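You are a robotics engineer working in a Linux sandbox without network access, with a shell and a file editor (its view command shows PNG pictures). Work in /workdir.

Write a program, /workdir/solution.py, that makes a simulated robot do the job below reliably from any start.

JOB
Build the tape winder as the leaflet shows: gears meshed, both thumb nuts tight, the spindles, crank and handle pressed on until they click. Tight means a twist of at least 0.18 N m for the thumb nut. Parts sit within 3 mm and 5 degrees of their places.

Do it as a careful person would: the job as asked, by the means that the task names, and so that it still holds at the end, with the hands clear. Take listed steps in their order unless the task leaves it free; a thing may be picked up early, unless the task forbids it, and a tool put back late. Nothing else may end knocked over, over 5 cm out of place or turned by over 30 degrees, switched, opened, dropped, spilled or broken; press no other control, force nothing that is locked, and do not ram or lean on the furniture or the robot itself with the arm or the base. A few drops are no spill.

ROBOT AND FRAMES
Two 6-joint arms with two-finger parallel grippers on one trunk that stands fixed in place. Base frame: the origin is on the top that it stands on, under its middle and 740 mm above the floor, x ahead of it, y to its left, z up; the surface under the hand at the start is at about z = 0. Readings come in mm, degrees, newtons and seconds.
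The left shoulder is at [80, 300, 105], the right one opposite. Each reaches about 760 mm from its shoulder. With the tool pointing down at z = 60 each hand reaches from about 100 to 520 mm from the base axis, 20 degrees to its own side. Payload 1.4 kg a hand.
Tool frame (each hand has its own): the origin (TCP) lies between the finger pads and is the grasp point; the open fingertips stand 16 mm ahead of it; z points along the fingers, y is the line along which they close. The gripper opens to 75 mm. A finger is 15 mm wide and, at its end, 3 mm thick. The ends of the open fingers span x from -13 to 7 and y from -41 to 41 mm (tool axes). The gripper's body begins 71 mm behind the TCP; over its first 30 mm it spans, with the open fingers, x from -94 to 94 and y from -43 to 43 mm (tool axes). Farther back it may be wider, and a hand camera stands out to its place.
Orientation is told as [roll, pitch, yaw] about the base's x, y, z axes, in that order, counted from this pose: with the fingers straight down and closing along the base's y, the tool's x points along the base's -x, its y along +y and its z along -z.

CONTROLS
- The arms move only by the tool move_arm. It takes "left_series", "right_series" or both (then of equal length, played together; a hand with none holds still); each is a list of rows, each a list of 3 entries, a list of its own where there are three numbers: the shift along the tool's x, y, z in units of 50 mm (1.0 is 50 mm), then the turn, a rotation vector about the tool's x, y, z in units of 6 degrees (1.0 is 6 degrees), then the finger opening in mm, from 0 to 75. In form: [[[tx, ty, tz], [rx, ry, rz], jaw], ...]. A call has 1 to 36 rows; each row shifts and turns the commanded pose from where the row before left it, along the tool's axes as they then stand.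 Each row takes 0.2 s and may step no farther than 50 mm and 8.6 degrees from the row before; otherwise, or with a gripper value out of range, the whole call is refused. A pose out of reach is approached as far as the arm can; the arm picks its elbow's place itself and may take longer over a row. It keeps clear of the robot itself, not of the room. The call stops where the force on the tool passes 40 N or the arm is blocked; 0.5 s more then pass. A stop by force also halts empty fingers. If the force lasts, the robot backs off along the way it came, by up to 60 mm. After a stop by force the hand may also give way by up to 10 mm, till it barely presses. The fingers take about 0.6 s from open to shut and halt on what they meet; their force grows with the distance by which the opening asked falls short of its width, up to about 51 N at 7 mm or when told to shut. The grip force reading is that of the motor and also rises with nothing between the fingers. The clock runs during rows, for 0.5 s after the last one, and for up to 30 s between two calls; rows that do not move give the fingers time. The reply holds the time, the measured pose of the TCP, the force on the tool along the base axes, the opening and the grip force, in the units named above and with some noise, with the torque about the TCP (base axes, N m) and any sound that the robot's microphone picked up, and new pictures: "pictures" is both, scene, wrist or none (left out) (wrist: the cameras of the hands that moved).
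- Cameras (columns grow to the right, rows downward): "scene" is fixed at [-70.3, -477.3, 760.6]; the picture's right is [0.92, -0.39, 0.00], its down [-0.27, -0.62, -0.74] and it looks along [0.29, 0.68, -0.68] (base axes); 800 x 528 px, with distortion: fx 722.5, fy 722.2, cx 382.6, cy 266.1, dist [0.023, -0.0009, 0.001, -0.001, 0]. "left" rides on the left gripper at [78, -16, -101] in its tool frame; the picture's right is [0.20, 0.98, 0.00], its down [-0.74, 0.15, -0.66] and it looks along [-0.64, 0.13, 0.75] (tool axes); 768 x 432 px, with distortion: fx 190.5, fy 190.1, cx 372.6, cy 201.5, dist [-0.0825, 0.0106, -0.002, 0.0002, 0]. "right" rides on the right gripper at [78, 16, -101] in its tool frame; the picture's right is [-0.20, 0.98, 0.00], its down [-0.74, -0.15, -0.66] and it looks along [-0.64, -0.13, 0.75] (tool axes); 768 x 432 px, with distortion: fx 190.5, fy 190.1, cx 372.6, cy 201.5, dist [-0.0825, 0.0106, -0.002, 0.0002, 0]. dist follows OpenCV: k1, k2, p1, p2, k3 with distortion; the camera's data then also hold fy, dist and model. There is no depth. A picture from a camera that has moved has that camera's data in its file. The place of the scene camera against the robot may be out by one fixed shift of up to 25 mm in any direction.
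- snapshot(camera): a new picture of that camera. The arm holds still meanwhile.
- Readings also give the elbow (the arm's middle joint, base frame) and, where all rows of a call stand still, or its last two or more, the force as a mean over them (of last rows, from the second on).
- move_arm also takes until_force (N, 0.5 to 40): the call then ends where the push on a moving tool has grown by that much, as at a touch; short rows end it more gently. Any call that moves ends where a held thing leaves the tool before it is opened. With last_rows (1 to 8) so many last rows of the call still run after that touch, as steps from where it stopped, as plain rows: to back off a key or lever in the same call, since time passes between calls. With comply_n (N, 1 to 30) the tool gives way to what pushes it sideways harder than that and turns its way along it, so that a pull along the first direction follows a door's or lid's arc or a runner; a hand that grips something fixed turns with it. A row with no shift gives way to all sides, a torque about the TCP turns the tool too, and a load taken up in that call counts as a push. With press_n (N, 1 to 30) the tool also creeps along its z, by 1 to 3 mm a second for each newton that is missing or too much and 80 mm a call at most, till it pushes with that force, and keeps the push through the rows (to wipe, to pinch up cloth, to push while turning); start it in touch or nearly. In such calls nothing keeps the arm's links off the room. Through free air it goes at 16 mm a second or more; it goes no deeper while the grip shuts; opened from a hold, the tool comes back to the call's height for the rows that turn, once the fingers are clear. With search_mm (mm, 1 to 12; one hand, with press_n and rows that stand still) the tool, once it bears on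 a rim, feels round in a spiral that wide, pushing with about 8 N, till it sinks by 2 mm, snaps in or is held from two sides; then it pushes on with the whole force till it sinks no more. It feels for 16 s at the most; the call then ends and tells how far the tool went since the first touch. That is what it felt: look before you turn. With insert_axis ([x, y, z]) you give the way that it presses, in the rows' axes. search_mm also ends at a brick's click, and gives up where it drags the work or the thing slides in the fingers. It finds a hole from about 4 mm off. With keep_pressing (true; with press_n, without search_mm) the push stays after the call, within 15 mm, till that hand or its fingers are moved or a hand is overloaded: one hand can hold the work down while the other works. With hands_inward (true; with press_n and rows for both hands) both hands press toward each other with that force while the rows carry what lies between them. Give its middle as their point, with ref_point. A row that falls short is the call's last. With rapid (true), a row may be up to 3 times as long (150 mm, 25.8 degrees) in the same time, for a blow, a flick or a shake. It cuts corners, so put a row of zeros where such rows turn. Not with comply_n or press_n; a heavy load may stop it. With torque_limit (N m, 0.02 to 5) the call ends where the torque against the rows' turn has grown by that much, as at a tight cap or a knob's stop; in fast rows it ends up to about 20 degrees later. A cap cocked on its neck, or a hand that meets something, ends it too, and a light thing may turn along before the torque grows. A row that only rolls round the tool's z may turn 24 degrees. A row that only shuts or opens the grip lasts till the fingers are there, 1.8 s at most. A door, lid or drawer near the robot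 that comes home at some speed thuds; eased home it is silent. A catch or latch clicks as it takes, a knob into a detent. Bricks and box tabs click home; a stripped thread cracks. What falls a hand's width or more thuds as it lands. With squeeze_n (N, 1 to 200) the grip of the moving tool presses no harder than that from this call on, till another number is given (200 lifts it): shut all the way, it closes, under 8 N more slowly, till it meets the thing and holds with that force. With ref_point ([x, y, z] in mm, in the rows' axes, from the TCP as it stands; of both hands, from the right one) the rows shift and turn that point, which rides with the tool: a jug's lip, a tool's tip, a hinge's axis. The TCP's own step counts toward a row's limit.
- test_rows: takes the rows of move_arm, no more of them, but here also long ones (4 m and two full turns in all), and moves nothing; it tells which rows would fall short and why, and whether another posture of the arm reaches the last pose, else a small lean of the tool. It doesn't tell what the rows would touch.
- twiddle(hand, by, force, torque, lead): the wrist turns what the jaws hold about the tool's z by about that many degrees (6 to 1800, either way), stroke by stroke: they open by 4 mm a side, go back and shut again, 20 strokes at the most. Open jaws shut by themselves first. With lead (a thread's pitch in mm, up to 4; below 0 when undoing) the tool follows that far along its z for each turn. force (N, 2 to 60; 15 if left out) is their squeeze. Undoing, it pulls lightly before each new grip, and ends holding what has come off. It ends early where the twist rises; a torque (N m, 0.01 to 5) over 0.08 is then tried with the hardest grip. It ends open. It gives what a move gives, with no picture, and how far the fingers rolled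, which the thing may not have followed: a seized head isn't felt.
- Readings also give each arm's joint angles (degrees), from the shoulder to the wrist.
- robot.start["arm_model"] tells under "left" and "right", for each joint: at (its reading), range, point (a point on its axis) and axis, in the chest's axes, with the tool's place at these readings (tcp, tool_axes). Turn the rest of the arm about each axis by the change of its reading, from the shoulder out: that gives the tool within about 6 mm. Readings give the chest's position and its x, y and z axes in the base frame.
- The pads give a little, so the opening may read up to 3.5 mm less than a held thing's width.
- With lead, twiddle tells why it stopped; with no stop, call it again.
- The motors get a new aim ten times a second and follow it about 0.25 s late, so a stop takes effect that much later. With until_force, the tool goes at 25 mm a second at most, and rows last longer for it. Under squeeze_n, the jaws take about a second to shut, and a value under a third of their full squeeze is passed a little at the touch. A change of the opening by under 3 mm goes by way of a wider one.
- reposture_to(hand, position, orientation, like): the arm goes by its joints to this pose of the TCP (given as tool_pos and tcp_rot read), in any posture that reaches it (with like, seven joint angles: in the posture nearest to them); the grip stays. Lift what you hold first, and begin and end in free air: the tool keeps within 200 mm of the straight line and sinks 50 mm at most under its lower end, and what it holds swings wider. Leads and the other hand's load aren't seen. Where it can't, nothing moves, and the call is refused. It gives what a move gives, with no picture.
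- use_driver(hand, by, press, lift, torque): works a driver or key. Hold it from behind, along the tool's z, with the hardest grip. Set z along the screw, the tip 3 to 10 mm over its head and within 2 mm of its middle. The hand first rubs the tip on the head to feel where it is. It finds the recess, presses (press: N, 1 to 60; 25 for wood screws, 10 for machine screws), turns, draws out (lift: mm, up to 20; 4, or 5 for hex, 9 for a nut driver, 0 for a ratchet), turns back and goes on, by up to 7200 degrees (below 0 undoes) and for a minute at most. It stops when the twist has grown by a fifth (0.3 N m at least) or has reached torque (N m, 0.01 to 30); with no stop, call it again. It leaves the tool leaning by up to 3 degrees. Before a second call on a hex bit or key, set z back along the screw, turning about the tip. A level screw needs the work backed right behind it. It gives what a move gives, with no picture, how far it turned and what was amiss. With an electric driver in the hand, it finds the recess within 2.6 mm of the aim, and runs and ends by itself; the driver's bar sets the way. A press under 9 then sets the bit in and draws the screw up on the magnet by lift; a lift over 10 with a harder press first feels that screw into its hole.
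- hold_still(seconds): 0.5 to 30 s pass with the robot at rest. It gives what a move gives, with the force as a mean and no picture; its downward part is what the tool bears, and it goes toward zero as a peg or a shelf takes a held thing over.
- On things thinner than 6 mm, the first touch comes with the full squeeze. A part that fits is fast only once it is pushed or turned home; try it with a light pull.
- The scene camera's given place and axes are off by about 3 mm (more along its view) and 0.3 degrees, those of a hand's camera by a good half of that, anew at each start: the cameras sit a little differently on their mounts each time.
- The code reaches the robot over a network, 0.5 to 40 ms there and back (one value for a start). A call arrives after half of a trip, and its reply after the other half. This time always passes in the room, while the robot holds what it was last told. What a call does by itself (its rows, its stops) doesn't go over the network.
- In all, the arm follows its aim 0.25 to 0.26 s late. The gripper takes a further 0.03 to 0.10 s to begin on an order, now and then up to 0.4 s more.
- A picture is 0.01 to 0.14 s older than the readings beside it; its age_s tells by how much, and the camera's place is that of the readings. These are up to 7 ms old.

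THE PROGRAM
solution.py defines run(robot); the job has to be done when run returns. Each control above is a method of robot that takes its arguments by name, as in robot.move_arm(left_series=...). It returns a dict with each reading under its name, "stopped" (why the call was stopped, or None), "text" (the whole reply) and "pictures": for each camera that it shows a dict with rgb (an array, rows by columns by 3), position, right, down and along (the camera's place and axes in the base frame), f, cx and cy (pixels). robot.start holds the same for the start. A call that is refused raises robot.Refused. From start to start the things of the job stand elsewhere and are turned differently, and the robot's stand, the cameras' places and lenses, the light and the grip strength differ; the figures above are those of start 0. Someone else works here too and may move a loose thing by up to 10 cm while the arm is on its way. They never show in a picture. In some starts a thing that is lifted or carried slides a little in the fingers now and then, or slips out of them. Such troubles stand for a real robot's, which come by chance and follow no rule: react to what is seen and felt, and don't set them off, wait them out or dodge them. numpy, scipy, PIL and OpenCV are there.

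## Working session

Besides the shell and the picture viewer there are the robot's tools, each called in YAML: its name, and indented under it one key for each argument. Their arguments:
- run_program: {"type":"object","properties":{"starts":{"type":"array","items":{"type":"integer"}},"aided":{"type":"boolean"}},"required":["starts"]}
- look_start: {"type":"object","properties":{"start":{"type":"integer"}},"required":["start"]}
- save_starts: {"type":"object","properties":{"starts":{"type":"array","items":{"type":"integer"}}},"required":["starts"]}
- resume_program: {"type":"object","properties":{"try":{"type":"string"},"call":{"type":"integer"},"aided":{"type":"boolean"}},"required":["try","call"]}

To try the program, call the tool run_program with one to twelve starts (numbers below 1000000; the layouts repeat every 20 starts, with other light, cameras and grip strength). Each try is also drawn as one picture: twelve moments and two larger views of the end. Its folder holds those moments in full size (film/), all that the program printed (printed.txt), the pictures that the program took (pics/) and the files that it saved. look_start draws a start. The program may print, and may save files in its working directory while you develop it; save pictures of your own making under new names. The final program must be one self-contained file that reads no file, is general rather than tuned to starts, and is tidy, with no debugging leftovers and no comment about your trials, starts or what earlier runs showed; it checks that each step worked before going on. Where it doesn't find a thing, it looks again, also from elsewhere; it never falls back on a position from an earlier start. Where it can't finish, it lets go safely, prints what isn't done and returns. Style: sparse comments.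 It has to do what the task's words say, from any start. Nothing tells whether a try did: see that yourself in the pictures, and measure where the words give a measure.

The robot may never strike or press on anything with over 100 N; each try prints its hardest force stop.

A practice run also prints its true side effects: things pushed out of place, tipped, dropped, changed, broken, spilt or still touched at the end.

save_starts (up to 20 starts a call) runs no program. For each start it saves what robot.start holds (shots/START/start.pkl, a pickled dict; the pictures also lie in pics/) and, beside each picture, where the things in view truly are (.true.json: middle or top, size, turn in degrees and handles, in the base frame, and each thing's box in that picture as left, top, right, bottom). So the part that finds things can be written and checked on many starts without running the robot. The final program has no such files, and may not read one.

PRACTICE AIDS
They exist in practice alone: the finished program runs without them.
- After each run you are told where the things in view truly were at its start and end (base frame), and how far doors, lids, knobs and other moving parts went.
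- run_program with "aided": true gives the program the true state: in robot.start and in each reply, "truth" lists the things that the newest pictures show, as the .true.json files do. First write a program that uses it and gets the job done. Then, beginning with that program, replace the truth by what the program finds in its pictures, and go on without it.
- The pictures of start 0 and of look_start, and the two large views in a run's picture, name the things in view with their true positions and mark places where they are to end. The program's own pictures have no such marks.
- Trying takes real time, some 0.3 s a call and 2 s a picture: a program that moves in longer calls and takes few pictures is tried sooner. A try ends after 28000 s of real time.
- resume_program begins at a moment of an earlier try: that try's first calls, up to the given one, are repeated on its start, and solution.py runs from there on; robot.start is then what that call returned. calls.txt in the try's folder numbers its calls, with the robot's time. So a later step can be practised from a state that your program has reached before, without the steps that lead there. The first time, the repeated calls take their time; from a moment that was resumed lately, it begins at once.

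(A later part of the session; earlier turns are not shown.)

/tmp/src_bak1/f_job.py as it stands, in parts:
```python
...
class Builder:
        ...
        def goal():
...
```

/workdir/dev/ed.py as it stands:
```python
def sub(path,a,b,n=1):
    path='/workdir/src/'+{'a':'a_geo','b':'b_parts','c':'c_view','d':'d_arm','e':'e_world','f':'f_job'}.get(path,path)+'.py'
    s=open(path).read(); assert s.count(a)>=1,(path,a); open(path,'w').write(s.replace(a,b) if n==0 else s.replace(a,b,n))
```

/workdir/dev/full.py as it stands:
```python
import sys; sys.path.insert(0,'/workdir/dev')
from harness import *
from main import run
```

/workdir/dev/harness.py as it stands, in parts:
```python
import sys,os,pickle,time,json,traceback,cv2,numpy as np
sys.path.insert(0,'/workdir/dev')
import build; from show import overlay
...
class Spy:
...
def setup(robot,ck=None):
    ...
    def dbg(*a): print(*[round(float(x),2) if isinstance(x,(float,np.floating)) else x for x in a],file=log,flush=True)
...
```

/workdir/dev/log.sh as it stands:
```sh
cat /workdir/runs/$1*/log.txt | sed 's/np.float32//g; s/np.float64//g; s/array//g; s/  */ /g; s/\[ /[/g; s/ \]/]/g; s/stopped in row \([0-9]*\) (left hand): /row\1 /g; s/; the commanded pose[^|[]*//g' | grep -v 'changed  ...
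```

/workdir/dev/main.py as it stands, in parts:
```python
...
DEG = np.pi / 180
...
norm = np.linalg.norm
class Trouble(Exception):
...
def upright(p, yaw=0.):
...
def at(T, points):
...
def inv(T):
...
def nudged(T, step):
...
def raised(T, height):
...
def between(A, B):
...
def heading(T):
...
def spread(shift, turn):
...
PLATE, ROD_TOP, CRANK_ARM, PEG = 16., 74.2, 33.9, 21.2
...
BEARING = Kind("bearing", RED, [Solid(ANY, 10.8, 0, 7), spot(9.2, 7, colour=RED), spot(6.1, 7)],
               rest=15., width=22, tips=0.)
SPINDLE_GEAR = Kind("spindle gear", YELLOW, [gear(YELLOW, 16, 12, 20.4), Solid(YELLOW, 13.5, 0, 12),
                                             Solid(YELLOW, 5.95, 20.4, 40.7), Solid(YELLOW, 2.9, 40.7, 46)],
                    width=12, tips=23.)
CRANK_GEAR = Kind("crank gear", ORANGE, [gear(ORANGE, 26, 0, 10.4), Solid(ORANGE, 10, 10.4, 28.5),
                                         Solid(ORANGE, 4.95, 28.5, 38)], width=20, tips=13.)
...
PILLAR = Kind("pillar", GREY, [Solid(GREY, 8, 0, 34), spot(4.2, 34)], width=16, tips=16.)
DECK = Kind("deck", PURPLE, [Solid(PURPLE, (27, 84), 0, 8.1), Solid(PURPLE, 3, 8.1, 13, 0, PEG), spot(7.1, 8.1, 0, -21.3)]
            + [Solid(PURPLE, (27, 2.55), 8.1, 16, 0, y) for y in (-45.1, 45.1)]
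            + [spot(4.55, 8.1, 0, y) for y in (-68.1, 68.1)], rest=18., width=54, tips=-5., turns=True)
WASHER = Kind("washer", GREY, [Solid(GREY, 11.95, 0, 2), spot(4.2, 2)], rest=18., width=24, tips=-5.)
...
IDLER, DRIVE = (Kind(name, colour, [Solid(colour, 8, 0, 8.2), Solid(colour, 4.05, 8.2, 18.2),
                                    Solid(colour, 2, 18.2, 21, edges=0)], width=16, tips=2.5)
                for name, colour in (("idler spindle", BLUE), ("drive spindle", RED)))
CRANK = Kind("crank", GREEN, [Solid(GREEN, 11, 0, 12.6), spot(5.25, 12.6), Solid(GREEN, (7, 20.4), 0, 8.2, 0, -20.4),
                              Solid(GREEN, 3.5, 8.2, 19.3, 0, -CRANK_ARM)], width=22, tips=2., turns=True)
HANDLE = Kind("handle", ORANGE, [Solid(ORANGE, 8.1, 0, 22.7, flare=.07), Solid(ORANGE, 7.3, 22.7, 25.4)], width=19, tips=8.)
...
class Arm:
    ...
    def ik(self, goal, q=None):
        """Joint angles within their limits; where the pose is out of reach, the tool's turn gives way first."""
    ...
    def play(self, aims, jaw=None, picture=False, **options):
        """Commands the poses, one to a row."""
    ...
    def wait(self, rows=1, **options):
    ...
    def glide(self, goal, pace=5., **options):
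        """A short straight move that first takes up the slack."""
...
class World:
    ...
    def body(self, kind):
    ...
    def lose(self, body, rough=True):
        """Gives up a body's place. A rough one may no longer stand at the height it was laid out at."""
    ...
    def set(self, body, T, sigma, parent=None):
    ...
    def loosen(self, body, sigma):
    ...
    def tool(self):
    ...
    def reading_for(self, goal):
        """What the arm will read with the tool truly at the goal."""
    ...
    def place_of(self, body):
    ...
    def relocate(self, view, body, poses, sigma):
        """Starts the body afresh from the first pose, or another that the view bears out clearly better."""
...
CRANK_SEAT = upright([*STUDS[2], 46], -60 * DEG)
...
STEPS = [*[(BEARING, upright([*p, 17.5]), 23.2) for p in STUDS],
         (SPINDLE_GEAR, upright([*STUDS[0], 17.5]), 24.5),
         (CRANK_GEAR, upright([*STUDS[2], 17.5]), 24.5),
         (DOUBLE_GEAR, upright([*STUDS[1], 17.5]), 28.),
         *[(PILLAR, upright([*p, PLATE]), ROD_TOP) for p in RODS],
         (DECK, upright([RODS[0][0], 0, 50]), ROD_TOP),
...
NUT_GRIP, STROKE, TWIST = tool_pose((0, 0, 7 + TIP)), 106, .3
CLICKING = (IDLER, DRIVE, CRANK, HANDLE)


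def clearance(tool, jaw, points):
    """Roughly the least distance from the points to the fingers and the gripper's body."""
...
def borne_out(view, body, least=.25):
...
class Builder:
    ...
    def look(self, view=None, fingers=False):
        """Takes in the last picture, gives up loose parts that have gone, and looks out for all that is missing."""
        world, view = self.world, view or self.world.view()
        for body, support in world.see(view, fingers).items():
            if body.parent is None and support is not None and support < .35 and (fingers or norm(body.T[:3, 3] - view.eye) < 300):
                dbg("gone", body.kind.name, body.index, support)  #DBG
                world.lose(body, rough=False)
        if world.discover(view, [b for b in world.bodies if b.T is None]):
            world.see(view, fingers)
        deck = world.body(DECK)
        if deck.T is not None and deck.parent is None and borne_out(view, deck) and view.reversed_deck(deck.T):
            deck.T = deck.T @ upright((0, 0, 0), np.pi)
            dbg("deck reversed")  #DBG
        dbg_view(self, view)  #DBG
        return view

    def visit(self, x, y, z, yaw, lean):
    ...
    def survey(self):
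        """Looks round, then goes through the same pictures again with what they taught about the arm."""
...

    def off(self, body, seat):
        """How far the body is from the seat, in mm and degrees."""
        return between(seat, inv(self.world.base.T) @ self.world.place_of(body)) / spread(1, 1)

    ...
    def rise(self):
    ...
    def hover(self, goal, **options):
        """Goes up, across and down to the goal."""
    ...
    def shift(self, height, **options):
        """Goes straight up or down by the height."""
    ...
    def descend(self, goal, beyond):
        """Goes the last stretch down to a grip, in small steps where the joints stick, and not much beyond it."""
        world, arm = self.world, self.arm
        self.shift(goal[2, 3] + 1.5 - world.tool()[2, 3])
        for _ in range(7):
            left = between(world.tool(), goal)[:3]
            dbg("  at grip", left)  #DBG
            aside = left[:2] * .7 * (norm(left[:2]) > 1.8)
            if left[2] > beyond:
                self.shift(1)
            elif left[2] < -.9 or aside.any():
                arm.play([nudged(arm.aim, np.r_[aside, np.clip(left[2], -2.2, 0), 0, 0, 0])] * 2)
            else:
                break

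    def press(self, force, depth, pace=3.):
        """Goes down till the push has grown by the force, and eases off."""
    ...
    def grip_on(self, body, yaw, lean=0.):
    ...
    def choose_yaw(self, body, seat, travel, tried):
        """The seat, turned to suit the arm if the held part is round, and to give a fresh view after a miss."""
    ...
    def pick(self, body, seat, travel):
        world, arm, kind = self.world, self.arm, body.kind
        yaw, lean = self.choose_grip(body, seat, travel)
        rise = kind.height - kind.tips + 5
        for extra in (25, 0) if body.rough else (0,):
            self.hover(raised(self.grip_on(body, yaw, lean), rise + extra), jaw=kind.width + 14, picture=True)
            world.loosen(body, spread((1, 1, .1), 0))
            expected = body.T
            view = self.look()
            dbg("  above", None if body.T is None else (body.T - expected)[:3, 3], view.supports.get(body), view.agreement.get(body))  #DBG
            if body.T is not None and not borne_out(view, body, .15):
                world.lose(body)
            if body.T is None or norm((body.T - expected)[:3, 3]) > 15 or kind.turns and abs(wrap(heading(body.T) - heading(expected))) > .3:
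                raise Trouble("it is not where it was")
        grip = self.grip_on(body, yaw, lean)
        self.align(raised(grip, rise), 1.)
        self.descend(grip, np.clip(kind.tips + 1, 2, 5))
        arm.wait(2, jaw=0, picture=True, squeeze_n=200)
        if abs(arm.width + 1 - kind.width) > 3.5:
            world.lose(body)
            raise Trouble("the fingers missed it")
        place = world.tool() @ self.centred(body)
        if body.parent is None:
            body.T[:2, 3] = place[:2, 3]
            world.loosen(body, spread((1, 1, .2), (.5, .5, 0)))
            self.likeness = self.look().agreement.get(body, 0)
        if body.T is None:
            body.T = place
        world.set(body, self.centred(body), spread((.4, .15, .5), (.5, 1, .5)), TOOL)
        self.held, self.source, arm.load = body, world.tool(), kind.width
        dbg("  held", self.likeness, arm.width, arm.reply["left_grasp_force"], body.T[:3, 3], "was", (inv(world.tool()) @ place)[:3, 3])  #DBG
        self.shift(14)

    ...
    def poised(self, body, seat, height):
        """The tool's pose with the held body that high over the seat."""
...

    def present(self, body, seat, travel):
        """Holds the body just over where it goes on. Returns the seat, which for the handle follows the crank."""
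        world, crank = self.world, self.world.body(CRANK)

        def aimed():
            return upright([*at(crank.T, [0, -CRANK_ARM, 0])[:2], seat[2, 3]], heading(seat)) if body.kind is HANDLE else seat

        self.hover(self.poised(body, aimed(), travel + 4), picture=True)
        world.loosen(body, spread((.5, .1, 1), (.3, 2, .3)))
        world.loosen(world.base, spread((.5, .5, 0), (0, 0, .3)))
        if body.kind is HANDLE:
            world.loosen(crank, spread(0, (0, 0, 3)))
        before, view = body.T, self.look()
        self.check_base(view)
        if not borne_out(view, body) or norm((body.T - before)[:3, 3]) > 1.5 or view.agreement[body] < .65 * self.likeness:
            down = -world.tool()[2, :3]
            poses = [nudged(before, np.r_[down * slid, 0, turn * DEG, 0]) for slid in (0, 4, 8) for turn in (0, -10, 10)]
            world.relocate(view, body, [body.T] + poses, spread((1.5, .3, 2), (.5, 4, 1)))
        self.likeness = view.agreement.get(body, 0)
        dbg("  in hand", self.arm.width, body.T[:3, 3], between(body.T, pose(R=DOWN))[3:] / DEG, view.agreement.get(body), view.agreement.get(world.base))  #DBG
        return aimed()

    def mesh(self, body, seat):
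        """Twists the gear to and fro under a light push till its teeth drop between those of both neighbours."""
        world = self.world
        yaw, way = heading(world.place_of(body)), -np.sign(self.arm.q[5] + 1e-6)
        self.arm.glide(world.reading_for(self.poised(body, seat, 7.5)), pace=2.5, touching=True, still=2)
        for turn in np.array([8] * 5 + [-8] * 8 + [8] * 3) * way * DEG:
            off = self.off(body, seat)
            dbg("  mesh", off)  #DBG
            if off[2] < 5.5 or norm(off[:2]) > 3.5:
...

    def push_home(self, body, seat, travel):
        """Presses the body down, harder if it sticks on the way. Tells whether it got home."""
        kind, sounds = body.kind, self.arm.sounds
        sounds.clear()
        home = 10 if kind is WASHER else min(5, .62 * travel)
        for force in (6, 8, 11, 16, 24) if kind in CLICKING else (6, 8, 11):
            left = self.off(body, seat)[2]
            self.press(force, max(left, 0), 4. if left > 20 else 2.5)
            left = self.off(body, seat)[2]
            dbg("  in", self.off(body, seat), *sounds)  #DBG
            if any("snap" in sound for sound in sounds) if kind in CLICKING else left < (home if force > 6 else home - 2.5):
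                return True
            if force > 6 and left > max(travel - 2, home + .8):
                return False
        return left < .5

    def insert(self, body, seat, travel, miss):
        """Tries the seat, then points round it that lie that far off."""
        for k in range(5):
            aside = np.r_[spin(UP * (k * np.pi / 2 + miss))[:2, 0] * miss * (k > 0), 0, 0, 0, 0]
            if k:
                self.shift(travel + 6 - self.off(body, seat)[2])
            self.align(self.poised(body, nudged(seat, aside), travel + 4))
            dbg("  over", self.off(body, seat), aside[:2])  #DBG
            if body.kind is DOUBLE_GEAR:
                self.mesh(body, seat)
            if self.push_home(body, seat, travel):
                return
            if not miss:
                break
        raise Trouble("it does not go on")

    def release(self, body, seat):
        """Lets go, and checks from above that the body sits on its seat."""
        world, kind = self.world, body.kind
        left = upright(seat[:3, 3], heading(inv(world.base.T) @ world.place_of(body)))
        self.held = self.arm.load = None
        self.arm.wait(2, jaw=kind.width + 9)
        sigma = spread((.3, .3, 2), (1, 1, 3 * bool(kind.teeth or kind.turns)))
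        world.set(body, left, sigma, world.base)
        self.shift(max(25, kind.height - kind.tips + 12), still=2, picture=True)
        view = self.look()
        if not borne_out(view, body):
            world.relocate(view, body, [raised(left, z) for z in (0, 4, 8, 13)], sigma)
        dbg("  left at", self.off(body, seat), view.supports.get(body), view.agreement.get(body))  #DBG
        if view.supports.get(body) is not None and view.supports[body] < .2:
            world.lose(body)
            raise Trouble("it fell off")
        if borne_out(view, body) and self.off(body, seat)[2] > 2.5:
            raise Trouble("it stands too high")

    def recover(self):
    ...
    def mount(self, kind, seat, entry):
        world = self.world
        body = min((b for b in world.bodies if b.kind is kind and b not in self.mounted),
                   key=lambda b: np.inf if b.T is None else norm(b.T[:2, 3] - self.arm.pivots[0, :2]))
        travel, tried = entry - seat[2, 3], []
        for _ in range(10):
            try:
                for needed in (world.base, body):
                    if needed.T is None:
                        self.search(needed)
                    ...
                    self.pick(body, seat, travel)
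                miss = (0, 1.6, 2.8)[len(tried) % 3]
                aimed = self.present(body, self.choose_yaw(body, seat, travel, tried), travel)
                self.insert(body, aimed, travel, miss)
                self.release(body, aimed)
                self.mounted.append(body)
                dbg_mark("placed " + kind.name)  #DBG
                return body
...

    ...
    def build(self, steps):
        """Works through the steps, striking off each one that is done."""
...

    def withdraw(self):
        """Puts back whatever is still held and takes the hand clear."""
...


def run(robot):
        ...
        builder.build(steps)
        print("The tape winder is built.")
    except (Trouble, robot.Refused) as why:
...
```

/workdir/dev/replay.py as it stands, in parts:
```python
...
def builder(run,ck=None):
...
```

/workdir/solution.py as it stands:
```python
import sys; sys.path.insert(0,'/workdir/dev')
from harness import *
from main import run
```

```bash
cd /workdir; cat > /tmp/e.py <<'E'
import sys; sys.path.insert(0,'/workdir/dev')
from ed import sub
sub('f','''CLICKING = (IDLER, DRIVE, CRANK, HANDLE)
''','''CLICKING = (IDLER, DRIVE, CRANK, HANDLE)
RIDERS = {IDLER: (DECK, (0, PEG, 8.1)), HANDLE: (CRANK, (0, -CRANK_ARM, 8.2))}
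FREE_SPOT = upright([-38, 35, PLATE])
''')
sub('f','''            if body.parent is None and support is not None and support < .35 and (fingers or norm(body.T[:3, 3] - view.eye) < 300):
''','''            near = body.parent is None and (fingers or norm(body.T[:3, 3] - view.eye) < 300)
            if near and support is not None and support < (.35 if fingers else .08):
''')
sub('f','''    def off(self, body, seat):''','''    def askance(self, tool):
        """The pose rolled about the fingers, to the side where the wrist has more room, for a second view."""
        return tool @ upright((0, 0, 0), np.copysign(70 * DEG, self.arm.ik(tool)[5]))

    def off(self, body, seat):''')
sub('f','''        """Goes the last stretch down to a grip, in small steps where the joints stick, and not much beyond it."""
        world, arm = self.world, self.arm
        self.shift(goal[2, 3] + 1.5 - world.tool()[2, 3])
        for _ in range(7):
            left = between(world.tool(), goal)[:3]
            dbg("  at grip", left)  #DBG
            aside = left[:2] * .7 * (norm(left[:2]) > 1.8)
            if left[2] > beyond:
                self.shift(1)
            elif left[2] < -.9 or aside.any():
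                arm.play([nudged(arm.aim, np.r_[aside, np.clip(left[2], -2.2, 0), 0, 0, 0])] * 2)
            else:
                break
''','''        """Goes the last stretch down to a grip, in small steps where the joints stick. Returns how far short it ends."""
        world, arm, gaps = self.world, self.arm, []
        self.shift(goal[2, 3] + 1.5 - world.tool()[2, 3])
        for _ in range(7):
            left = between(world.tool(), goal)[:3]
            dbg("  at grip", left)  #DBG
            gaps.append(-left[2])
            aside = left[:2] * .7 * (norm(left[:2]) > 1.8)
            if left[2] > beyond:
                self.shift(1)
            elif (left[2] < -.9 or aside.any()) and (len(gaps) < 4 or np.ptp(gaps[-4:]) > 1.2):
                arm.play([nudged(arm.aim, np.r_[aside, np.clip(left[2], -2.2, 0), 0, 0, 0])] * 2)
            else:
                break
        return world.tool()[2, 3] - goal[2, 3]
''')
sub('f','''        for extra in (25, 0) if body.rough else (0,):
            self.hover(raised(self.grip_on(body, yaw, lean), rise + extra), jaw=kind.width + 14, picture=True)
            world.loosen(body, spread((1, 1, .1), 0))
''','''        for extra, doubt in ((20, 4), (0, .3)) if body.rough else ((0, (1, 1, .1)),):
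            above = raised(self.grip_on(body, yaw, lean), rise + extra)
            self.hover(self.askance(above) if extra else above, jaw=kind.width + 14, picture=True)
            world.loosen(body, spread(doubt, 0))
''')
sub('f','''        self.descend(grip, np.clip(kind.tips + 1, 2, 5))
        arm.wait''','''        if self.descend(grip, np.clip(kind.tips + 1, 2, 5)) > 3 - min(kind.tips, 0):
            world.lose(body)
            raise Trouble("something is in the fingers' way")
        arm.wait''')
sub('f','''        self.held, self.source, arm.load = body, world.tool(), kind.width
''','''        self.held, self.source, arm.load = body, world.tool(), kind.width
        arm.sounds.clear()
''')
sub('f','''    def present(self, body, seat, travel):
        """Holds the body just over where it goes on. Returns the seat, which for the handle follows the crank."""
        world, crank = self.world, self.world.body(CRANK)

        def aimed():
            return upright([*at(crank.T, [0, -CRANK_ARM, 0])[:2], seat[2, 3]], heading(seat)) if body.kind is HANDLE else seat

        self.hover(self.poised(body, aimed(), travel + 4), picture=True)
        world.loosen(body, spread((.5, .1, 1), (.3, 2, .3)))
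        world.loosen(world.base, spread((.5, .5, 0), (0, 0, .3)))
        if body.kind is HANDLE:
            world.loosen(crank, spread(0, (0, 0, 3)))
        before, view''','''    def on_carrier(self, kind, seat):
        """The seat, moved along with the part that bears it if that one has play."""
        if kind not in RIDERS:
            return seat
        carrier, peg = RIDERS[kind]
        return upright([*at(self.world.body(carrier).T, peg)[:2], seat[2, 3]], heading(seat))

    def present(self, body, seat, travel):
        """Holds the body just over where it goes on, and looks at both."""
        world = self.world
        self.hover(self.poised(body, seat, travel + 4), picture=True)
        world.loosen(body, spread((.5, .1, 1), (.3, 2, .3)))
        world.loosen(world.base, spread((.5, .5, 0), (0, 0, .3)))
        before, view''')
sub('f','''view.agreement.get(world.base))  #DBG
        return aimed()
''','''view.agreement.get(world.base))  #DBG

    def stand(self, body):
        """Stands the body on the plate, where the hand can take it again without leaning."""
        spot = self.choose_yaw(body, FREE_SPOT, 6, [])
        self.present(body, spot, 6)
        for force in (6, 8):
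            if self.off(body, spot)[2] > 1.5:
                self.press(force, self.off(body, spot)[2], 2.5)
        self.release(body, nudged(spot, self.off(body, spot) * [1, 1, 0, 0, 0, 0]), 2.)
''')
sub('f','''    def push_home(self, body, seat, travel):
        """Presses the body down, harder if it sticks on the way. Tells whether it got home."""
        kind, sounds = body.kind, self.arm.sounds
        sounds.clear()
        home = 10 if kind is WASHER else min(5, .62 * travel)
        for force in (6, 8, 11, 16, 24) if kind in CLICKING else (6, 8, 11):
            left = self.off(body, seat)[2]
            self.press(force, max(left, 0), 4. if left > 20 else 2.5)
            left = self.off(body, seat)[2]
            dbg("  in", self.off(body, seat), *sounds)  #DBG
            if any("snap" in sound for sound in sounds) if kind in CLICKING else left < (home if force > 6 else home - 2.5):
                return True
            if force > 6 and left > max(travel - 2, home + .8):
                return False
        return left < .5
''','''    def clicked(self, body):
        return body.kind in CLICKING and any("snap" in sound for sound in self.arm.sounds)

    def push_home(self, body, seat, travel, leeway):
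        """Presses the body down, harder if it sticks on the way. Tells whether it got home."""
        kind, left = body.kind, self.off(body, seat)[2]
        home = 10 if kind is WASHER else min(5, .62 * travel)
        for force in (6, 8, 11, 14) if kind in CLICKING else (6, 8, 11):
            self.press(force, max(left, 0), 4. if left > 20 else 2.5)
            *aside, left = self.off(body, seat)[:3]
            dbg("  in", self.off(body, seat), *self.arm.sounds)  #DBG
            if self.clicked(body):
                return True
            if norm(aside) > leeway or force > 6 and left > max(travel - 2, home + .8):
                return False
            if kind not in CLICKING and left < (home if force > 6 else home - 2.5):
                return True
        return False
''')
sub('f','''            if self.push_home(body, seat, travel):''','''            if self.push_home(body, seat, travel, 3.3 + miss / 2):''')
sub('f','''    def release(self, body, seat):
        """Lets go, and checks from above that the body sits on its seat."""
        world, kind = self.world, body.kind
        left = upright(seat[:3, 3], heading(inv(world.base.T) @ world.place_of(body)))
        self.held = self.arm.load = None
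        self.arm.wait(2, jaw=kind.width + 9)
        sigma = spread((.3, .3, 2), (1, 1, 3 * bool(kind.teeth or kind.turns)))
        world.set(body, left, sigma, world.base)
        self.shift(max(25, kind.height - kind.tips + 12), still=2, picture=True)
        view = self.look()
        if not borne_out(view, body):
            world.relocate(view, body, [raised(left, z) for z in (0, 4, 8, 13)], sigma)
        dbg("  left at", self.off(body, seat), view.supports.get(body), view.agreement.get(body))  #DBG
        if view.supports.get(body) is not None and view.supports[body] < .2:
            world.lose(body)
            raise Trouble("it fell off")
        if borne_out(view, body) and self.off(body, seat)[2] > 2.5:
            raise Trouble("it stands too high")
''','''    def release(self, body, seat, play=.3):
        """Lets go, and checks from above that the body sits on its seat."""
        world, kind = self.world, body.kind
        left = upright(seat[:3, 3], heading(inv(world.base.T) @ world.place_of(body)))
        self.held = self.arm.load = None
        self.arm.wait(2, jaw=kind.width + 9)
        sigma = spread((play, play, 2), (1, 1, 3 * bool(kind.teeth or kind.turns)))
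        world.set(body, left, sigma, world.base)
        self.shift(max(25, kind.height - kind.tips + 12), still=2, picture=True)
        for again in (False, True):
            if again:
                self.hover(self.askance(raised(world.tool(), 10)), picture=True)
            view = self.look()
            if not borne_out(view, body):
                world.relocate(view, body, [raised(left, z) for z in (0, 4, 8, 13)], sigma)
            dbg("  left at", self.off(body, seat), view.supports.get(body), view.agreement.get(body))  #DBG
            if borne_out(view, body) or self.clicked(body):
                break
        if self.clicked(body):
            return
        if not borne_out(view, body, .18):
            world.lose(body)
            raise Trouble("it did not stay where it was put")
        if self.off(body, seat)[2] > 2.5:
            raise Trouble("it stands too high")
''')
sub('f','''                miss = (0, 1.6, 2.8)[len(tried) % 3]
                aimed = self.present(body, self.choose_yaw(body, seat, travel, tried), travel)
                self.insert(body, aimed, travel, miss)
                self.release(body, aimed)
''','''                leaning = -body.T[2, 2] < np.cos(10 * DEG)
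                if leaning and (kind is HANDLE or kind in (IDLER, DRIVE) and len(tried) > 1):
                    self.stand(body)
                    self.pick(body, seat, travel)
                if kind in RIDERS:
                    world.loosen(world.body(RIDERS[kind][0]), spread((.3, .3, 0), (0, 0, 4 if tried else 1)))
                miss = (0, 1.6, 2.8)[len(tried) % 3]
                turned = self.choose_yaw(body, seat, travel, tried)
                self.present(body, self.on_carrier(kind, turned), travel)
                aimed = self.on_carrier(kind, turned)
                self.insert(body, aimed, travel, miss)
                if kind is HANDLE:
                    self.square_crank(body, turned)
                self.release(body, turned if kind is HANDLE else aimed, 1.5 if kind is HANDLE else .3)
''')
sub('f','''    def release(self, body, seat, play=.3):''','''    def square_crank(self, handle, seat):
        """Brings the crank back by its handle, should it have been pushed round."""
        off = self.off(handle, seat)
        if norm(off[:2]) > 2:
            self.arm.glide(self.world.reading_for(self.poised(handle, seat, off[2] - 1)), pace=1.5, touching=True, still=2)
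        self.world.set(self.world.body(CRANK), CRANK_SEAT, spread((.3, .3, 1), (1, 1, 4)), self.world.base)

    def release(self, body, seat, play=.3):''')
sub('f','''    def withdraw(self):''','''    def inspect(self):
        """Looks the winder over from two sides. Returns the names of the outer parts that neither view bears out."""
        self.rise()
        x, y = self.world.base.T[:2, 3]
        views = [self.visit(x - 10, y + side, 135, yaw, 0) for side, yaw in ((-25, 0), (-10, -70))]
        outer = [b for b in self.mounted if b.kind not in (BEARING, SPINDLE_GEAR, PILLAR, WASHER)]
        dbg("final", [(b.kind.name, [(round(v.supports.get(b) or -1, 2), round(v.agreement.get(b, -1), 2)) for v in views]) for b in outer])  #DBG
        dbg("crank", heading(self.world.body(CRANK).T) / DEG)  #DBG
        return [b.kind.name for b in outer if not any(borne_out(view, b, .15) for view in views)]

    def withdraw(self):''')
sub('f','''        print("The tape winder is built.")''','''        amiss = builder.inspect()
        print(f"Not seen in place at the end: {', '.join(amiss)}." if amiss else "The tape winder is built.")''')
E
python3 /tmp/e.py; python3 -c "
import sys; sys.path.insert(0,'dev')
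import harness"; cp dev/full.py solution.py; grep -n "placed crank call\|placed drive" runs/016_start4[456]/log.txt; ls runs/016_start45/ck
```

```text
runs/016_start44/log.txt:533:== placed drive spindle call 374 t=994.0 real=1276
runs/016_start44/log.txt:556:== placed crank call 387 t=1029.9 real=1312
runs/016_start45/log.txt:568:== placed drive spindle call 392 t=1043.7 real=1350
runs/016_start45/log.txt:592:== placed crank call 407 t=1085.8 real=1389
runs/016_start46/log.txt:452:== placed drive spindle call 312 t=896.1 real=1196
runs/016_start46/log.txt:475:== placed crank call 325 t=931.3 real=1232
021.pkl
050.pkl
061.pkl
077.pkl
091.pkl
118.pkl
134.pkl
149.pkl
162.pkl
175.pkl
189.pkl
207.pkl
266.pkl
280.pkl
338.pkl
379.pkl
392.pkl
407.pkl
426.pkl
```

```bash
cd /workdir; cat > solution.py <<'E'
import sys; sys.path.insert(0,'/workdir/dev')
from harness import *
from main import *
def run(robot):
    b=setup(robot); b.survey()
    for o in b.world.bodies:
        if o.kind in (BEARING,CRANK_GEAR,CRANK): b.world.lose(o)
    b.build([STEPS[i] for i in (2,4,15,16)]); print(b.inspect()); b.withdraw()
E
```

```text
(no output)
```

run_program:
  starts: [44,45,48,49]

```text
start 44: the program ran to its end; ended at 266 s after 87 calls; force stops 0; side effects: none; picture: runs/017_start44/film.png
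truly, at the start (base frame, mm): winder base middle [262.0, 192.0, 38.0], turned -99.0 degrees; ball bearing middle [239.0, 17.0, 19.0], turned -90.0 degrees; ball bearing middle [239.0, -45.0, 19.0], turned -90.0 degrees; ball bearing middle [239.0, -107.0, 19.0], turned -90.0 degrees; crank gear middle [229.0, 521.0, 28.0], turned -88.0 degrees; double gear middle [232.0, 401.0, 23.0], turned -88.0 degrees; spindle gear middle [306.0, 398.0, 32.0], turned -88.0 degrees; cassette deck middle [374.0, 465.0, 26.0], turned -88.0 degrees; pillar middle [401.0, 17.0, 26.0], turned -90.0 degrees; washer middle [293.0, 17.0, 19.0], turned -90.0 degrees; pillar middle [401.0, -45.0, 26.0], turned -90.0 degrees; washer middle [293.0, -45.0, 19.0], turned -90.0 degrees; thumb nut middle [347.0, 17.0, 16.0], turned -90.0 degrees; thumb nut middle [347.0, -45.0, 16.0], turned -90.0 degrees; drive spindle middle [293.0, -107.0, 20.0], turned -90.0 degrees; idler spindle middle [347.0, -107.0, 20.0], turned -90.0 degrees
truly, at the end (base frame, mm): winder base middle [262.0, 192.0, 38.0], turned -99.0 degrees; ball bearing middle [239.0, -45.0, 19.0], turned -90.0 degrees; ball bearing middle [239.0, -107.0, 19.0], turned -90.0 degrees; crank gear middle [208.0, 135.0, 37.0], turned 173.0 degrees; double gear middle [232.0, 401.0, 23.0], turned -88.0 degrees; spindle gear middle [306.0, 398.0, 32.0], turned -88.0 degrees; cassette deck middle [374.0, 465.0, 26.0], turned -88.0 degrees; pillar middle [401.0, 17.0, 26.0], turned -90.0 degrees; washer middle [293.0, 17.0, 19.0], turned -90.0 degrees; pillar middle [401.0, -45.0, 26.0], turned -90.0 degrees; washer middle [293.0, -45.0, 19.0], turned -90.0 degrees; thumb nut middle [347.0, 17.0, 16.0], turned -90.0 degrees;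 thumb nut middle [347.0, -45.0, 16.0], turned -90.0 degrees; drive spindle middle [293.0, -107.0, 20.0], turned -90.0 degrees; idler spindle middle [347.0, -107.0, 20.0], turned -90.0 degrees; crank arm middle [192.0, 130.0, 55.0], turned -160.0 degrees
[]

start 45: the program crashed; ended at 726 s after 305 calls; force stops 0; side effects: winder knob is still touched; picture: runs/017_start45/film.png
truly, at the start (base frame, mm): winder base middle [305.0, 200.0, 38.0], turned -90.0 degrees; ball bearing middle [239.0, 17.0, 19.0], turned -90.0 degrees; ball bearing middle [239.0, -45.0, 19.0], turned -90.0 degrees; ball bearing middle [239.0, -107.0, 19.0], turned -90.0 degrees; crank gear middle [252.0, 525.0, 28.0], turned -98.0 degrees; double gear middle [234.0, 406.0, 23.0], turned -98.0 degrees; spindle gear middle [306.0, 391.0, 32.0], turned -98.0 degrees; cassette deck middle [385.0, 445.0, 26.0], turned -98.0 degrees; pillar middle [401.0, 17.0, 26.0], turned -90.0 degrees; washer middle [293.0, 17.0, 19.0], turned -90.0 degrees; pillar middle [401.0, -45.0, 26.0], turned -90.0 degrees; washer middle [293.0, -45.0, 19.0], turned -90.0 degrees; thumb nut middle [347.0, 17.0, 16.0], turned -90.0 degrees; thumb nut middle [347.0, -45.0, 16.0], turned -90.0 degrees; drive spindle middle [293.0, -107.0, 20.0], turned -90.0 degrees; idler spindle middle [347.0, -107.0, 20.0], turned -90.0 degrees
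truly, at the end (base frame, mm): winder base middle [305.0, 200.0, 38.0], turned -90.0 degrees; ball bearing middle [261.0, 136.0, 21.0], turned -70.0 degrees; ball bearing middle [239.0, -45.0, 19.0], turned -90.0 degrees; ball bearing middle [239.0, -107.0, 19.0], turned -90.0 degrees; crank gear middle [135.0, 153.0, 20.0], turned -96.0 degrees; double gear middle [235.0, 406.0, 23.0], turned -98.0 degrees; spindle gear middle [306.0, 390.0, 32.0], turned -98.0 degrees; cassette deck middle [385.0, 445.0, 26.0], turned -98.0 degrees; pillar middle [401.0, 17.0, 26.0], turned -90.0 degrees; washer middle [293.0, 17.0, 19.0], turned -90.0 degrees; pillar middle [401.0, -45.0, 26.0], turned -90.0 degrees; washer middle [293.0, -45.0, 19.0], turned -90.0 degrees; thumb nut middle [347.0, 17.0, 16.0], turned -90.0 degrees; thumb nut middle [347.0, -45.0, 16.0], turned -90.0 degrees; drive spindle middle [293.0, -107.0, 20.0], turned -90.0 degrees; idler spindle middle [347.0, -107.0, 20.0], turned -90.0 degrees
handle: it does not go on
handle: it does not go on
handle: it does not go on
handle: it does not go on
handle: it does not go on
handle: it does not go on
handle: it does not go on
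handle: it does not go on
handle: it does not go on
handle: it does not go on
Traceback (most recent call last):
  File "solution.py", line 8, in run
    b.build([STEPS[i] for i in (2,4,15,16)]); print(b.inspect()); b.withdraw()
    ~~~~~~~^^^^^^^^^^^^^^^^^^^^^^^^^^^^^^^^^
  File "/workdir/dev/main.py", line 1431, in build
    body = self.mount(kind, seat, entry)
  File "/workdir/dev/main.py", line 1344, in mount
    raise Trouble(f"the {kind.name} is not in place")
main.Trouble: the handle is not in place

start 48: the program crashed; ended at 595 s after 237 calls; force stops 0; side effects: winder knob is still touched; picture: runs/017_start48/film.png
truly, at the start (base frame, mm): winder base middle [262.0, 193.0, 38.0], turned -94.0 degrees; ball bearing middle [239.0, 17.0, 19.0], turned -90.0 degrees; ball bearing middle [239.0, -45.0, 19.0], turned -90.0 degrees; ball bearing middle [239.0, -107.0, 19.0], turned -90.0 degrees; crank gear middle [220.0, 520.0, 28.0], turned -96.0 degrees; double gear middle [207.0, 401.0, 23.0], turned -96.0 degrees; spindle gear middle [279.0, 388.0, 32.0], turned -96.0 degrees; cassette deck middle [356.0, 445.0, 26.0], turned -96.0 degrees; pillar middle [401.0, 17.0, 26.0], turned -90.0 degrees; washer middle [293.0, 17.0, 19.0], turned -90.0 degrees; pillar middle [401.0, -45.0, 26.0], turned -90.0 degrees; washer middle [293.0, -45.0, 19.0], turned -90.0 degrees; thumb nut middle [347.0, 17.0, 16.0], turned -90.0 degrees; thumb nut middle [347.0, -45.0, 16.0], turned -90.0 degrees; drive spindle middle [293.0, -107.0, 20.0], turned -90.0 degrees; idler spindle middle [347.0, -107.0, 20.0], turned -90.0 degrees
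truly, at the end (base frame, mm): winder base middle [262.0, 193.0, 38.0], turned -94.0 degrees; ball bearing middle [215.0, 132.0, 21.0], turned -92.0 degrees; ball bearing middle [239.0, -45.0, 19.0], turned -90.0 degrees; ball bearing middle [239.0, -107.0, 19.0], turned -90.0 degrees; crank gear middle [179.0, 175.0, 24.0], turned 118.0 degrees; double gear middle [207.0, 401.0, 23.0], turned -96.0 degrees; spindle gear middle [279.0, 387.0, 32.0], turned -96.0 degrees; cassette deck middle [356.0, 445.0, 26.0], turned -96.0 degrees; pillar middle [401.0, 17.0, 26.0], turned -90.0 degrees; washer middle [293.0, 17.0, 19.0], turned -90.0 degrees; pillar middle [401.0, -45.0, 26.0], turned -90.0 degrees; washer middle [293.0, -45.0, 19.0], turned -90.0 degrees; thumb nut middle [347.0, 17.0, 16.0], turned -90.0 degrees; thumb nut middle [347.0, -45.0, 16.0], turned -90.0 degrees; drive spindle middle [293.0, -107.0, 20.0], turned -90.0 degrees; idler spindle middle [347.0, -107.0, 20.0], turned -90.0 degrees
crank: it does not go on
handle: it did not stay where it was put
handle: it does not go on
handle: it does not go on
handle: it does not go on
handle: it does not go on
handle: it does not go on
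handle: it does not go on
handle: it does not go on
handle: it does not go on
handle: it does not go on
Traceback (most recent call last):
  File "solution.py", line 8, in run
    b.build([STEPS[i] for i in (2,4,15,16)]); print(b.inspect()); b.withdraw()
    ~~~~~~~^^^^^^^^^^^^^^^^^^^^^^^^^^^^^^^^^
  File "/workdir/dev/main.py", line 1431, in build
    body = self.mount(kind, seat, entry)
  File "/workdir/dev/main.py", line 1344, in mount
    raise Trouble(f"the {kind.name} is not in place")
main.Trouble: the handle is not in place

start 49: the program ran to its end; ended at 270 s after 87 calls; force stops 0; side effects: none; picture: runs/017_start49/film.png
truly, at the start (base frame, mm): winder base middle [273.0, 186.0, 38.0], turned -90.0 degrees; ball bearing middle [237.0, 8.0, 19.0], turned -90.0 degrees; ball bearing middle [237.0, -54.0, 19.0], turned -90.0 degrees; ball bearing middle [238.0, -116.0, 19.0], turned -90.0 degrees; crank gear middle [260.0, 544.0, 28.0], turned -103.0 degrees; double gear middle [233.0, 427.0, 23.0], turned -103.0 degrees; spindle gear middle [303.0, 405.0, 32.0], turned -103.0 degrees; cassette deck middle [385.0, 453.0, 26.0], turned -103.0 degrees; pillar middle [399.0, 9.0, 26.0], turned -90.0 degrees; washer middle [291.0, 8.0, 19.0], turned -90.0 degrees; pillar middle [399.0, -53.0, 26.0], turned -90.0 degrees; washer middle [291.0, -54.0, 19.0], turned -90.0 degrees; thumb nut middle [345.0, 9.0, 16.0], turned -90.0 degrees; thumb nut middle [345.0, -53.0, 16.0], turned -90.0 degrees; drive spindle middle [292.0, -116.0, 20.0], turned -90.0 degrees; idler spindle middle [346.0, -115.0, 20.0], turned -90.0 degrees
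truly, at the end (base frame, mm): winder base middle [273.0, 186.0, 38.0], turned -90.0 degrees; ball bearing middle [237.0, -54.0, 19.0], turned -90.0 degrees; ball bearing middle [238.0, -116.0, 19.0], turned -90.0 degrees; crank gear middle [228.0, 121.0, 38.0], turned 155.0 degrees; double gear middle [233.0, 427.0, 23.0], turned -103.0 degrees; spindle gear middle [279.0, 472.0, 32.0], turned -107.0 degrees; cassette deck middle [385.0, 453.0, 26.0], turned -103.0 degrees; pillar middle [399.0, 9.0, 26.0], turned -90.0 degrees; washer middle [291.0, 8.0, 19.0], turned -90.0 degrees; pillar middle [399.0, -53.0, 26.0], turned -90.0 degrees; washer middle [291.0, -54.0, 19.0], turned -90.0 degrees; thumb nut middle [345.0, 9.0, 16.0], turned -90.0 degrees; thumb nut middle [345.0, -53.0, 16.0], turned -90.0 degrees; drive spindle middle [292.0, -116.0, 20.0], turned -90.0 degrees; idler spindle middle [346.0, -115.0, 20.0], turned -90.0 degrees; crank arm middle [214.0, 113.0, 55.0], turned -150.0 degrees
crank gear: it is not where it was
[]
```

```bash
cd /workdir; for s in 45 48; do echo "#### $s"; sh dev/log.sh 017_start$s 170 | awk '/== placed crank gear/{p=1} p' | grep -v "^found\|at grip" | head -75; done
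```

```text
#### 45
== placed crank gear call 40 t=126.2 real=136
grip crank 9.17 64.08 0.0 [-44.79 25.11 96.38 58.51 89.99 19.29]
 above [-0.31 0.16 0.35] 0.96 0.92
 above [-0.1 -0.11 -0.02] 0.98 0.81
 align [-2.05 2.05 -2.98] [0.14 0.1 -0.12]
 align [0.35 0.45 0.32] [0.09 0.01 -0.13]
 held 0.59 20.8 50.8 [1.06 -0.24 18.07] was [1.05 -0.74 17.83]
yaw 7.66
 in hand 20.8 [0.79 -0.26 18.17] [-0.16 0.76 -69.9] 0.57 0.95
 align [1.35 -0.66 1.58] [-0.14 0.36 0.14]
 align [-1.15 -0.76 -0.42] [0.04 -0.01 -0.26]
 align [0.55 -0.06 0.68] [-0.25 -0.07 0.13]
 over [-0.56 0.18 12.86 0.26 0.07 -0.14] [0. 0.]
 press 6 True [-0.9, 0.6, -0.7] [-0.7 0.6 -5.6] [0.3 -0.06 -0.77]
 in [-1.31 0.85 7.31 0.23 0.16 -0.03]
 press 8 True [-1.0, 0.7, -1.0] [0.9 -0.6 -7.8] [0.9 -0.6 -7.8]
 in [-0.44 0.44 -0.4 0.41 0.29 -0.03] snap
 left at [-0.03 0.35 -0.1 -0.29 0.12 1.37] 0.93 0.74
== placed crank call 54 t=166.3 real=174
grip handle 13.19 -49.48 24.0 [49.47 45.48 62.38 48.14 89.99 -0.01]
 pic55 nu [-1.45 -0.03 -0.25] pilla14:0.5/0.2
 above [1.07 -0.2 -0.01] 1.0 0.6
 align [5.5 0.56 4.24] [-0.61 -0.52 0.26]
 align [-1.1 -0.84 -1.26] [0.33 0.07 -0.25]
 align [0.5 0.36 -0.66] [-0.22 -0.06 0.11]
 pic64 nu [-0.81 -0.35 0.2] pilla14:0.4/0.0
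 held 0.61 17.2 50.9 [7.72 -0.21 26.26] was [7.55 -0.02 26.34]
 in hand 17.2 [8.14 -0.14 26.29] [10.62 -23.44 48.55] 0.64 0.82
 press 6 True [-0.5, 1.1, -0.7] [1.8 -1. -1.9] [3.27 -1.47 2.44]
 pic69 nu [-0.82 0.01 -0.24] idler15:0.5/0.9
 left at [0.97 0.55 -0.67 0.14 0.25 -0.16] 0.99 0.57
grip handle 2.44 -16.33 0.0 [16.31 -2.32 126.76 55.56 89.99 -0.01]
 pic70 nu [-0.23 -0.26 -0.05] pilla13:0.4/0.0 pilla14:0.4/0.0
 above [-0.84 0.2 0.18] 0.99 0.66
 align [-1.19 1.11 0.87] [0.05 -0.44 0.06]
 align [-0.59 0.41 -1.33] [-0.1 0.12 -0.15]
 held 0.64 17.2 50.7 [1.81 -0.26 24.55] was [1.81 -0.26 24.55]
 in hand 17.2 [1.75 -0.28 24.81] [0.19 -0.87 48.46] 0.66 0.79
 align [-0.55 0.46 0.74] [0.03 -0.56 0.05]
 align [-1.15 -0.24 -1.36] [-0.09 0.24 -0.36]
 align [0.05 -0.84 0.84] [-0.18 -0.17 0.24]
 over [-0.14 0.9 15.04 0.16 0.18 -0.24] [0. 0.]
 press 6 True [-0.4, -0.5, 0.3] [-3. -0.3 -16.9] [-2.37 -0.85 -12.13]
 in [-3.35 0.76 -1.79 -0.14 0.77 -0.21]
TROUBLE handle it does not go on
 pic80 nu [-0.3 0.01 -0.06] idler15:0.5/0.7
 in hand 17.2 [1.78 -0.23 24.81] [0.34 -1.29 48.45] 0.81 0.96
 align [-0.57 1.78 1.09] [-0.6 0.24 -0.11]
 align [-0.07 0.78 0.39] [0.09 0.08 0.09]
 over [0.1 -0.81 15.38 -0.09 -0.08 -0.09] [-0. 0.]
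 press 6 True [-0.5, 0.0, 1.0] [-3.3 0.5 -17.4] [-2.86 -0.17 -12.64]
 in [-3.42 0.06 -1.94 -0.12 0.67 -0.09]
 press 8 True [0.2, 0.6, 1.7] [-0.2 -0.2 0.1] [-0.2 -0.2 0.1]
 in [-3.67 -0.23 -1.87 -0.31 0.75 -0.09]
 press 11 True [-1.5, 0.9, 0.8] [-0.7 0.5 -0.3] [-0.7 0.5 -0.3]
 in [-4.34 0.39 -2.13 -0.08 0.76 -0.09]
 align [3.38 -2.91 -0.5] [-0.64 -1.23 -0.03]
 align [1.38 2.99 1.] [0.29 -0.2 0.2]
 align [-1.22 -0.31 -1.] [-0.11 0.17 -0.21]
 align [-1.12 0.09 0.1] [-0.01 0.13 0.09]
 over [-0.46 -0.16 15.7 0.01 -0.12 -0.09] [-1.6 -0.05]
 press 6 True [-0.2, 0.7, 0.0] [-3.3 1.2 -10.3] [-2.86 0.54 -5.55]
 in [-4.12 1.36 5.54 0.27 0.84 -0.01]
 align [1.04 -2.85 -2.09] [-0.48 -0.55 0.03]
 align [0.24 1.45 0.71] [-0.17 -0.03 0.1]
 align [0.74 1.55 0.21] [-0.08 -0.06 0.2]
 align [0.04 -0.75 0.11] [-0.07 0.25 -0.32]
 over [0.11 -0.81 15.7 0.08 -0.27 0.3] [0.05 -1.6]
 press 6 True [0.9, 0.5, -1.7] [-4.3 3.1 -10.1] [-3.86 2.44 -5.34]
 in [-4.6 2.7 5.82 0.59 0.81 0.28]
 align [3.88 -0.33 -3.61] [-0.39 -0.38 -0.28]
 align [-2.02 1.67 0.59] [-0.25 -0.01 -0.]
 align [0.48 -1.33 0.59] [-0.16 -0.05 0.1]
 align [-0.42 -0.63 0.79] [-0.03 0.01 0.29]
 over [1.99 0.66 15.02 0.01 0.01 -0.29] [1.6 0.05]
#### 48
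== placed crank gear call 34 t=112.0 real=132
grip crank 8.64 63.5 0.0 [-45.47 21.31 101.88 56.8 90. 18.02]
 above [-0.33 0.07 0.22] 0.97 0.75
 above [-0.01 0.08 0.02] 0.99 0.83
 align [-0.82 -0.54 -1.13] [0.02 -0.08 -0.08]
 held 0.73 20.9 50.6 [1.01 -0.1 18.39] was [1.07 -0.02 18.18]
yaw 7.61
 in hand 20.9 [0.49 -0.06 18.24] [0.29 0.69 -69.9] 0.71 0.95
 align [2.2 -0.03 0.37] [-0.43 0.71 0.06]
 align [0.1 -0.03 -0.13] [-0.14 -0.06 -0.14]
 over [-0.12 0.05 13.65 0.13 0.06 0.14] [0. 0.]
 press 6 True [-1.2, 2.2, -0.1] [-2. 1.1 -4.8] [-1.09 0.36 -0.4]
 in [-2.22 1.12 8.88 0.21 0.17 0.14]
 press 8 True [-0.9, 0.6, -0.2] [-1. 0.8 0.3] [-1. 0.8 0.3]
 in [-3.45 1.87 9.24 0.32 0.7 0.14]
TROUBLE crank it does not go on
yaw 8.37
 in hand 20.9 [0.43 -0.03 18.32] [0.27 0.77 -69.76] 0.73 0.98
 align [-0.44 -0.19 1.2] [-0.41 -0.02 -0.07]
 over [0.42 0.36 12.36 0.41 0.04 0.07] [-0. 0.]
 press 6 True [2.0, -1.2, 0.6] [-0.1 0. -13.5] [0.83 -0.75 -9.1]
 in [0.27 0.59 -1.06 0.48 0.15 0.07] snap
 left at [-0.07 0.2 -0.24 -0.2 0.37 0.61] 0.95 0.84
== placed crank call 49 t=155.0 real=176
grip handle 13.47 -51.17 24.0 [51.17 45.87 61.72 48.4 90. -0.01]
 above [0.59 -0.23 0.04] 1.0 0.62
 align [4.64 0.83 7.56] [-0.94 -0.79 0.09]
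 align [-0.26 -1.07 -1.74] [0.31 0.05 -0.02]
 held 0.65 17.5 51.4 [5.01 -0.11 25.73] was [5.18 -0.29 25.69]
 [57 t=184.5] move_arm {} None left hand out of reach, approached as far as the arm can: row 17 (row 17: the arm would meet the robot's body; short by 17.0 mm and 0.0 deg
 in hand 17.5 [5.51 -0.02 25.66] [11.09 -23.17 50.12] 0.74 0.89
 [58 t=191.4] move_arm {'until_force': 6} None left hand out of reach, approached as far as the arm can: row 24 (row 24: the arm would meet the robot's body; short by 3.0
 press 6 False [0.5, -0.9, 2.5] [-1.7 1.2 80.2] [-1.26 -0.08 6.11]
 press 8 False [0.9, -0.2, 1.5] [-3.7 1.2 15.5] [-1.62 0.6 6.9]
 [63 t=212.8] move_arm {} None heard: thud [0.4, 1.1, 0.0]
 [64 t=213.8] move_arm {} None left hand out of reach, approached as far as the arm can: row 2 (row 2: joint 4 at its end (1 is at the shoulder); short by 20.0 mm and 0.0
 pic64 nu [-0.73 0.3 0.13] base0:0.9/0.2 spind2:0.7/0.3 crank3:0.8/0.2 beari7:0.4/0.3 beari8:0.4/0.3 thumb9:0.4/0.3 thumb10:0.5/0.3 washe11:0.3/0.4 washe12:0.4/0.4 pilla1
 relocate handle [(0.04), (0.06), (0.07), (0.11)]
 left at [0.78 0.4 13.25 -0.01 -0.18 -0.34] 0.25 None
 pic65 nu [-1.47 0.44 0.19] pilla14:0.9/0.3 handl17:0.3/0.0
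 relocate handle [(0.12), (0.09), (0.1), (0.11)]
 left at [1.72 -0.32 0.62 -0.1 -0.2 -0.34] 0.29 None
TROUBLE handle it did not stay where it was put
grip handle 1.82 -22.58 0.0 [22.58 -7.12 131.13 55.99 90. -0.01]
 pic70 nu [0.55 0.17 0.06] handl17:0.7/0.3
 above [1.08 3.43 1.78] 0.73 0.26
 above [0.05 0.17 -0.16] 0.96 0.45
 align [1.34 -1.55 0.64] [0.01 -0.21 -0.06]
 align [-0.16 -0.25 0.64] [0.05 -0.12 0.04]
 held 0.33 16.9 51.3 [-1.28 -0.14 22.95] was [0.5 0.31 23.4]
 pic77 nu [-0.18 0.16 -0.48] pilla13:0.5/0.0
 in hand 16.9 [-1.32 -0.11 22.39] [-0.04 -0.26 22.54] 0.46 0.9
 align [0.15 0.28 2.32] [-0.51 -0.39 0.02]
 over [-0.24 -0.11 13.54 0.48 0.41 -0.01] [0. 0.]
 press 6 True [-0.1, 0.6, 0.7] [-5.1 -0.6 -3.6] [-4.51 -1.28 0.74]
 in [-5.85 -1.38 9.78 -0.41 1.89 -0.04]
TROUBLE handle it does not go on
 in hand 16.9 [-1.42 -0.09 22.56] [0.19 -1.19 22.54] 0.34 0.93
 align [-0.86 1.58 -0.88] [-1.33 0.78 -0.15]
 align [0.04 -0.62 1.02] [-0.22 -0.1 0.17]
 over [-0.12 0.7 14.81 0.21 0.12 -0.16] [-0. 0.]
 press 6 True [-0.2, 0.1, 0.1] [-3.1 -1.3 -4.2] [-2.72 -2.09 0.16]
 in [-3.31 -0.93 10.49 -0.36 0.75 -0.27]
 press 8 True [-0.5, 1.2, 1.0] [-0.2 1.4 -0.2] [-0.2 1.4 -0.2]
 in [-3.66 0.56 10.34 -0.06 0.92 -0.18]
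 align [1.19 0.23 -1.96] [0. -0.9 0.32]
 align [1.39 0.43 1.34] [-0.54 -0.24 -0.01]
 align [0.89 0.43 1.54] [-0.18 -0.22 -0.02]
 over [-2.51 -0.48 14.27 0.16 0.22 0.03] [-1.6 -0.05]
 press 6 True [0.4, 0.6, -0.1] [-2.5 -0.7 -3.8] [-2.12 -1.5 0.55]
 in [-5.2 -1.46 10.36 -0.37 0.94 -0.07]
 align [4.86 -0.21 -1.86] [0.41 -0.8 0.2]
 align [0.76 1.49 1.04] [-0.29 -0.62 -0.19]
 align [-0.54 0.29 0.74] [-0.01 0.25 -0.06]
 over [0.72 -1.84 15.07 0.03 -0.26 0.05] [0.05 -1.6]
```

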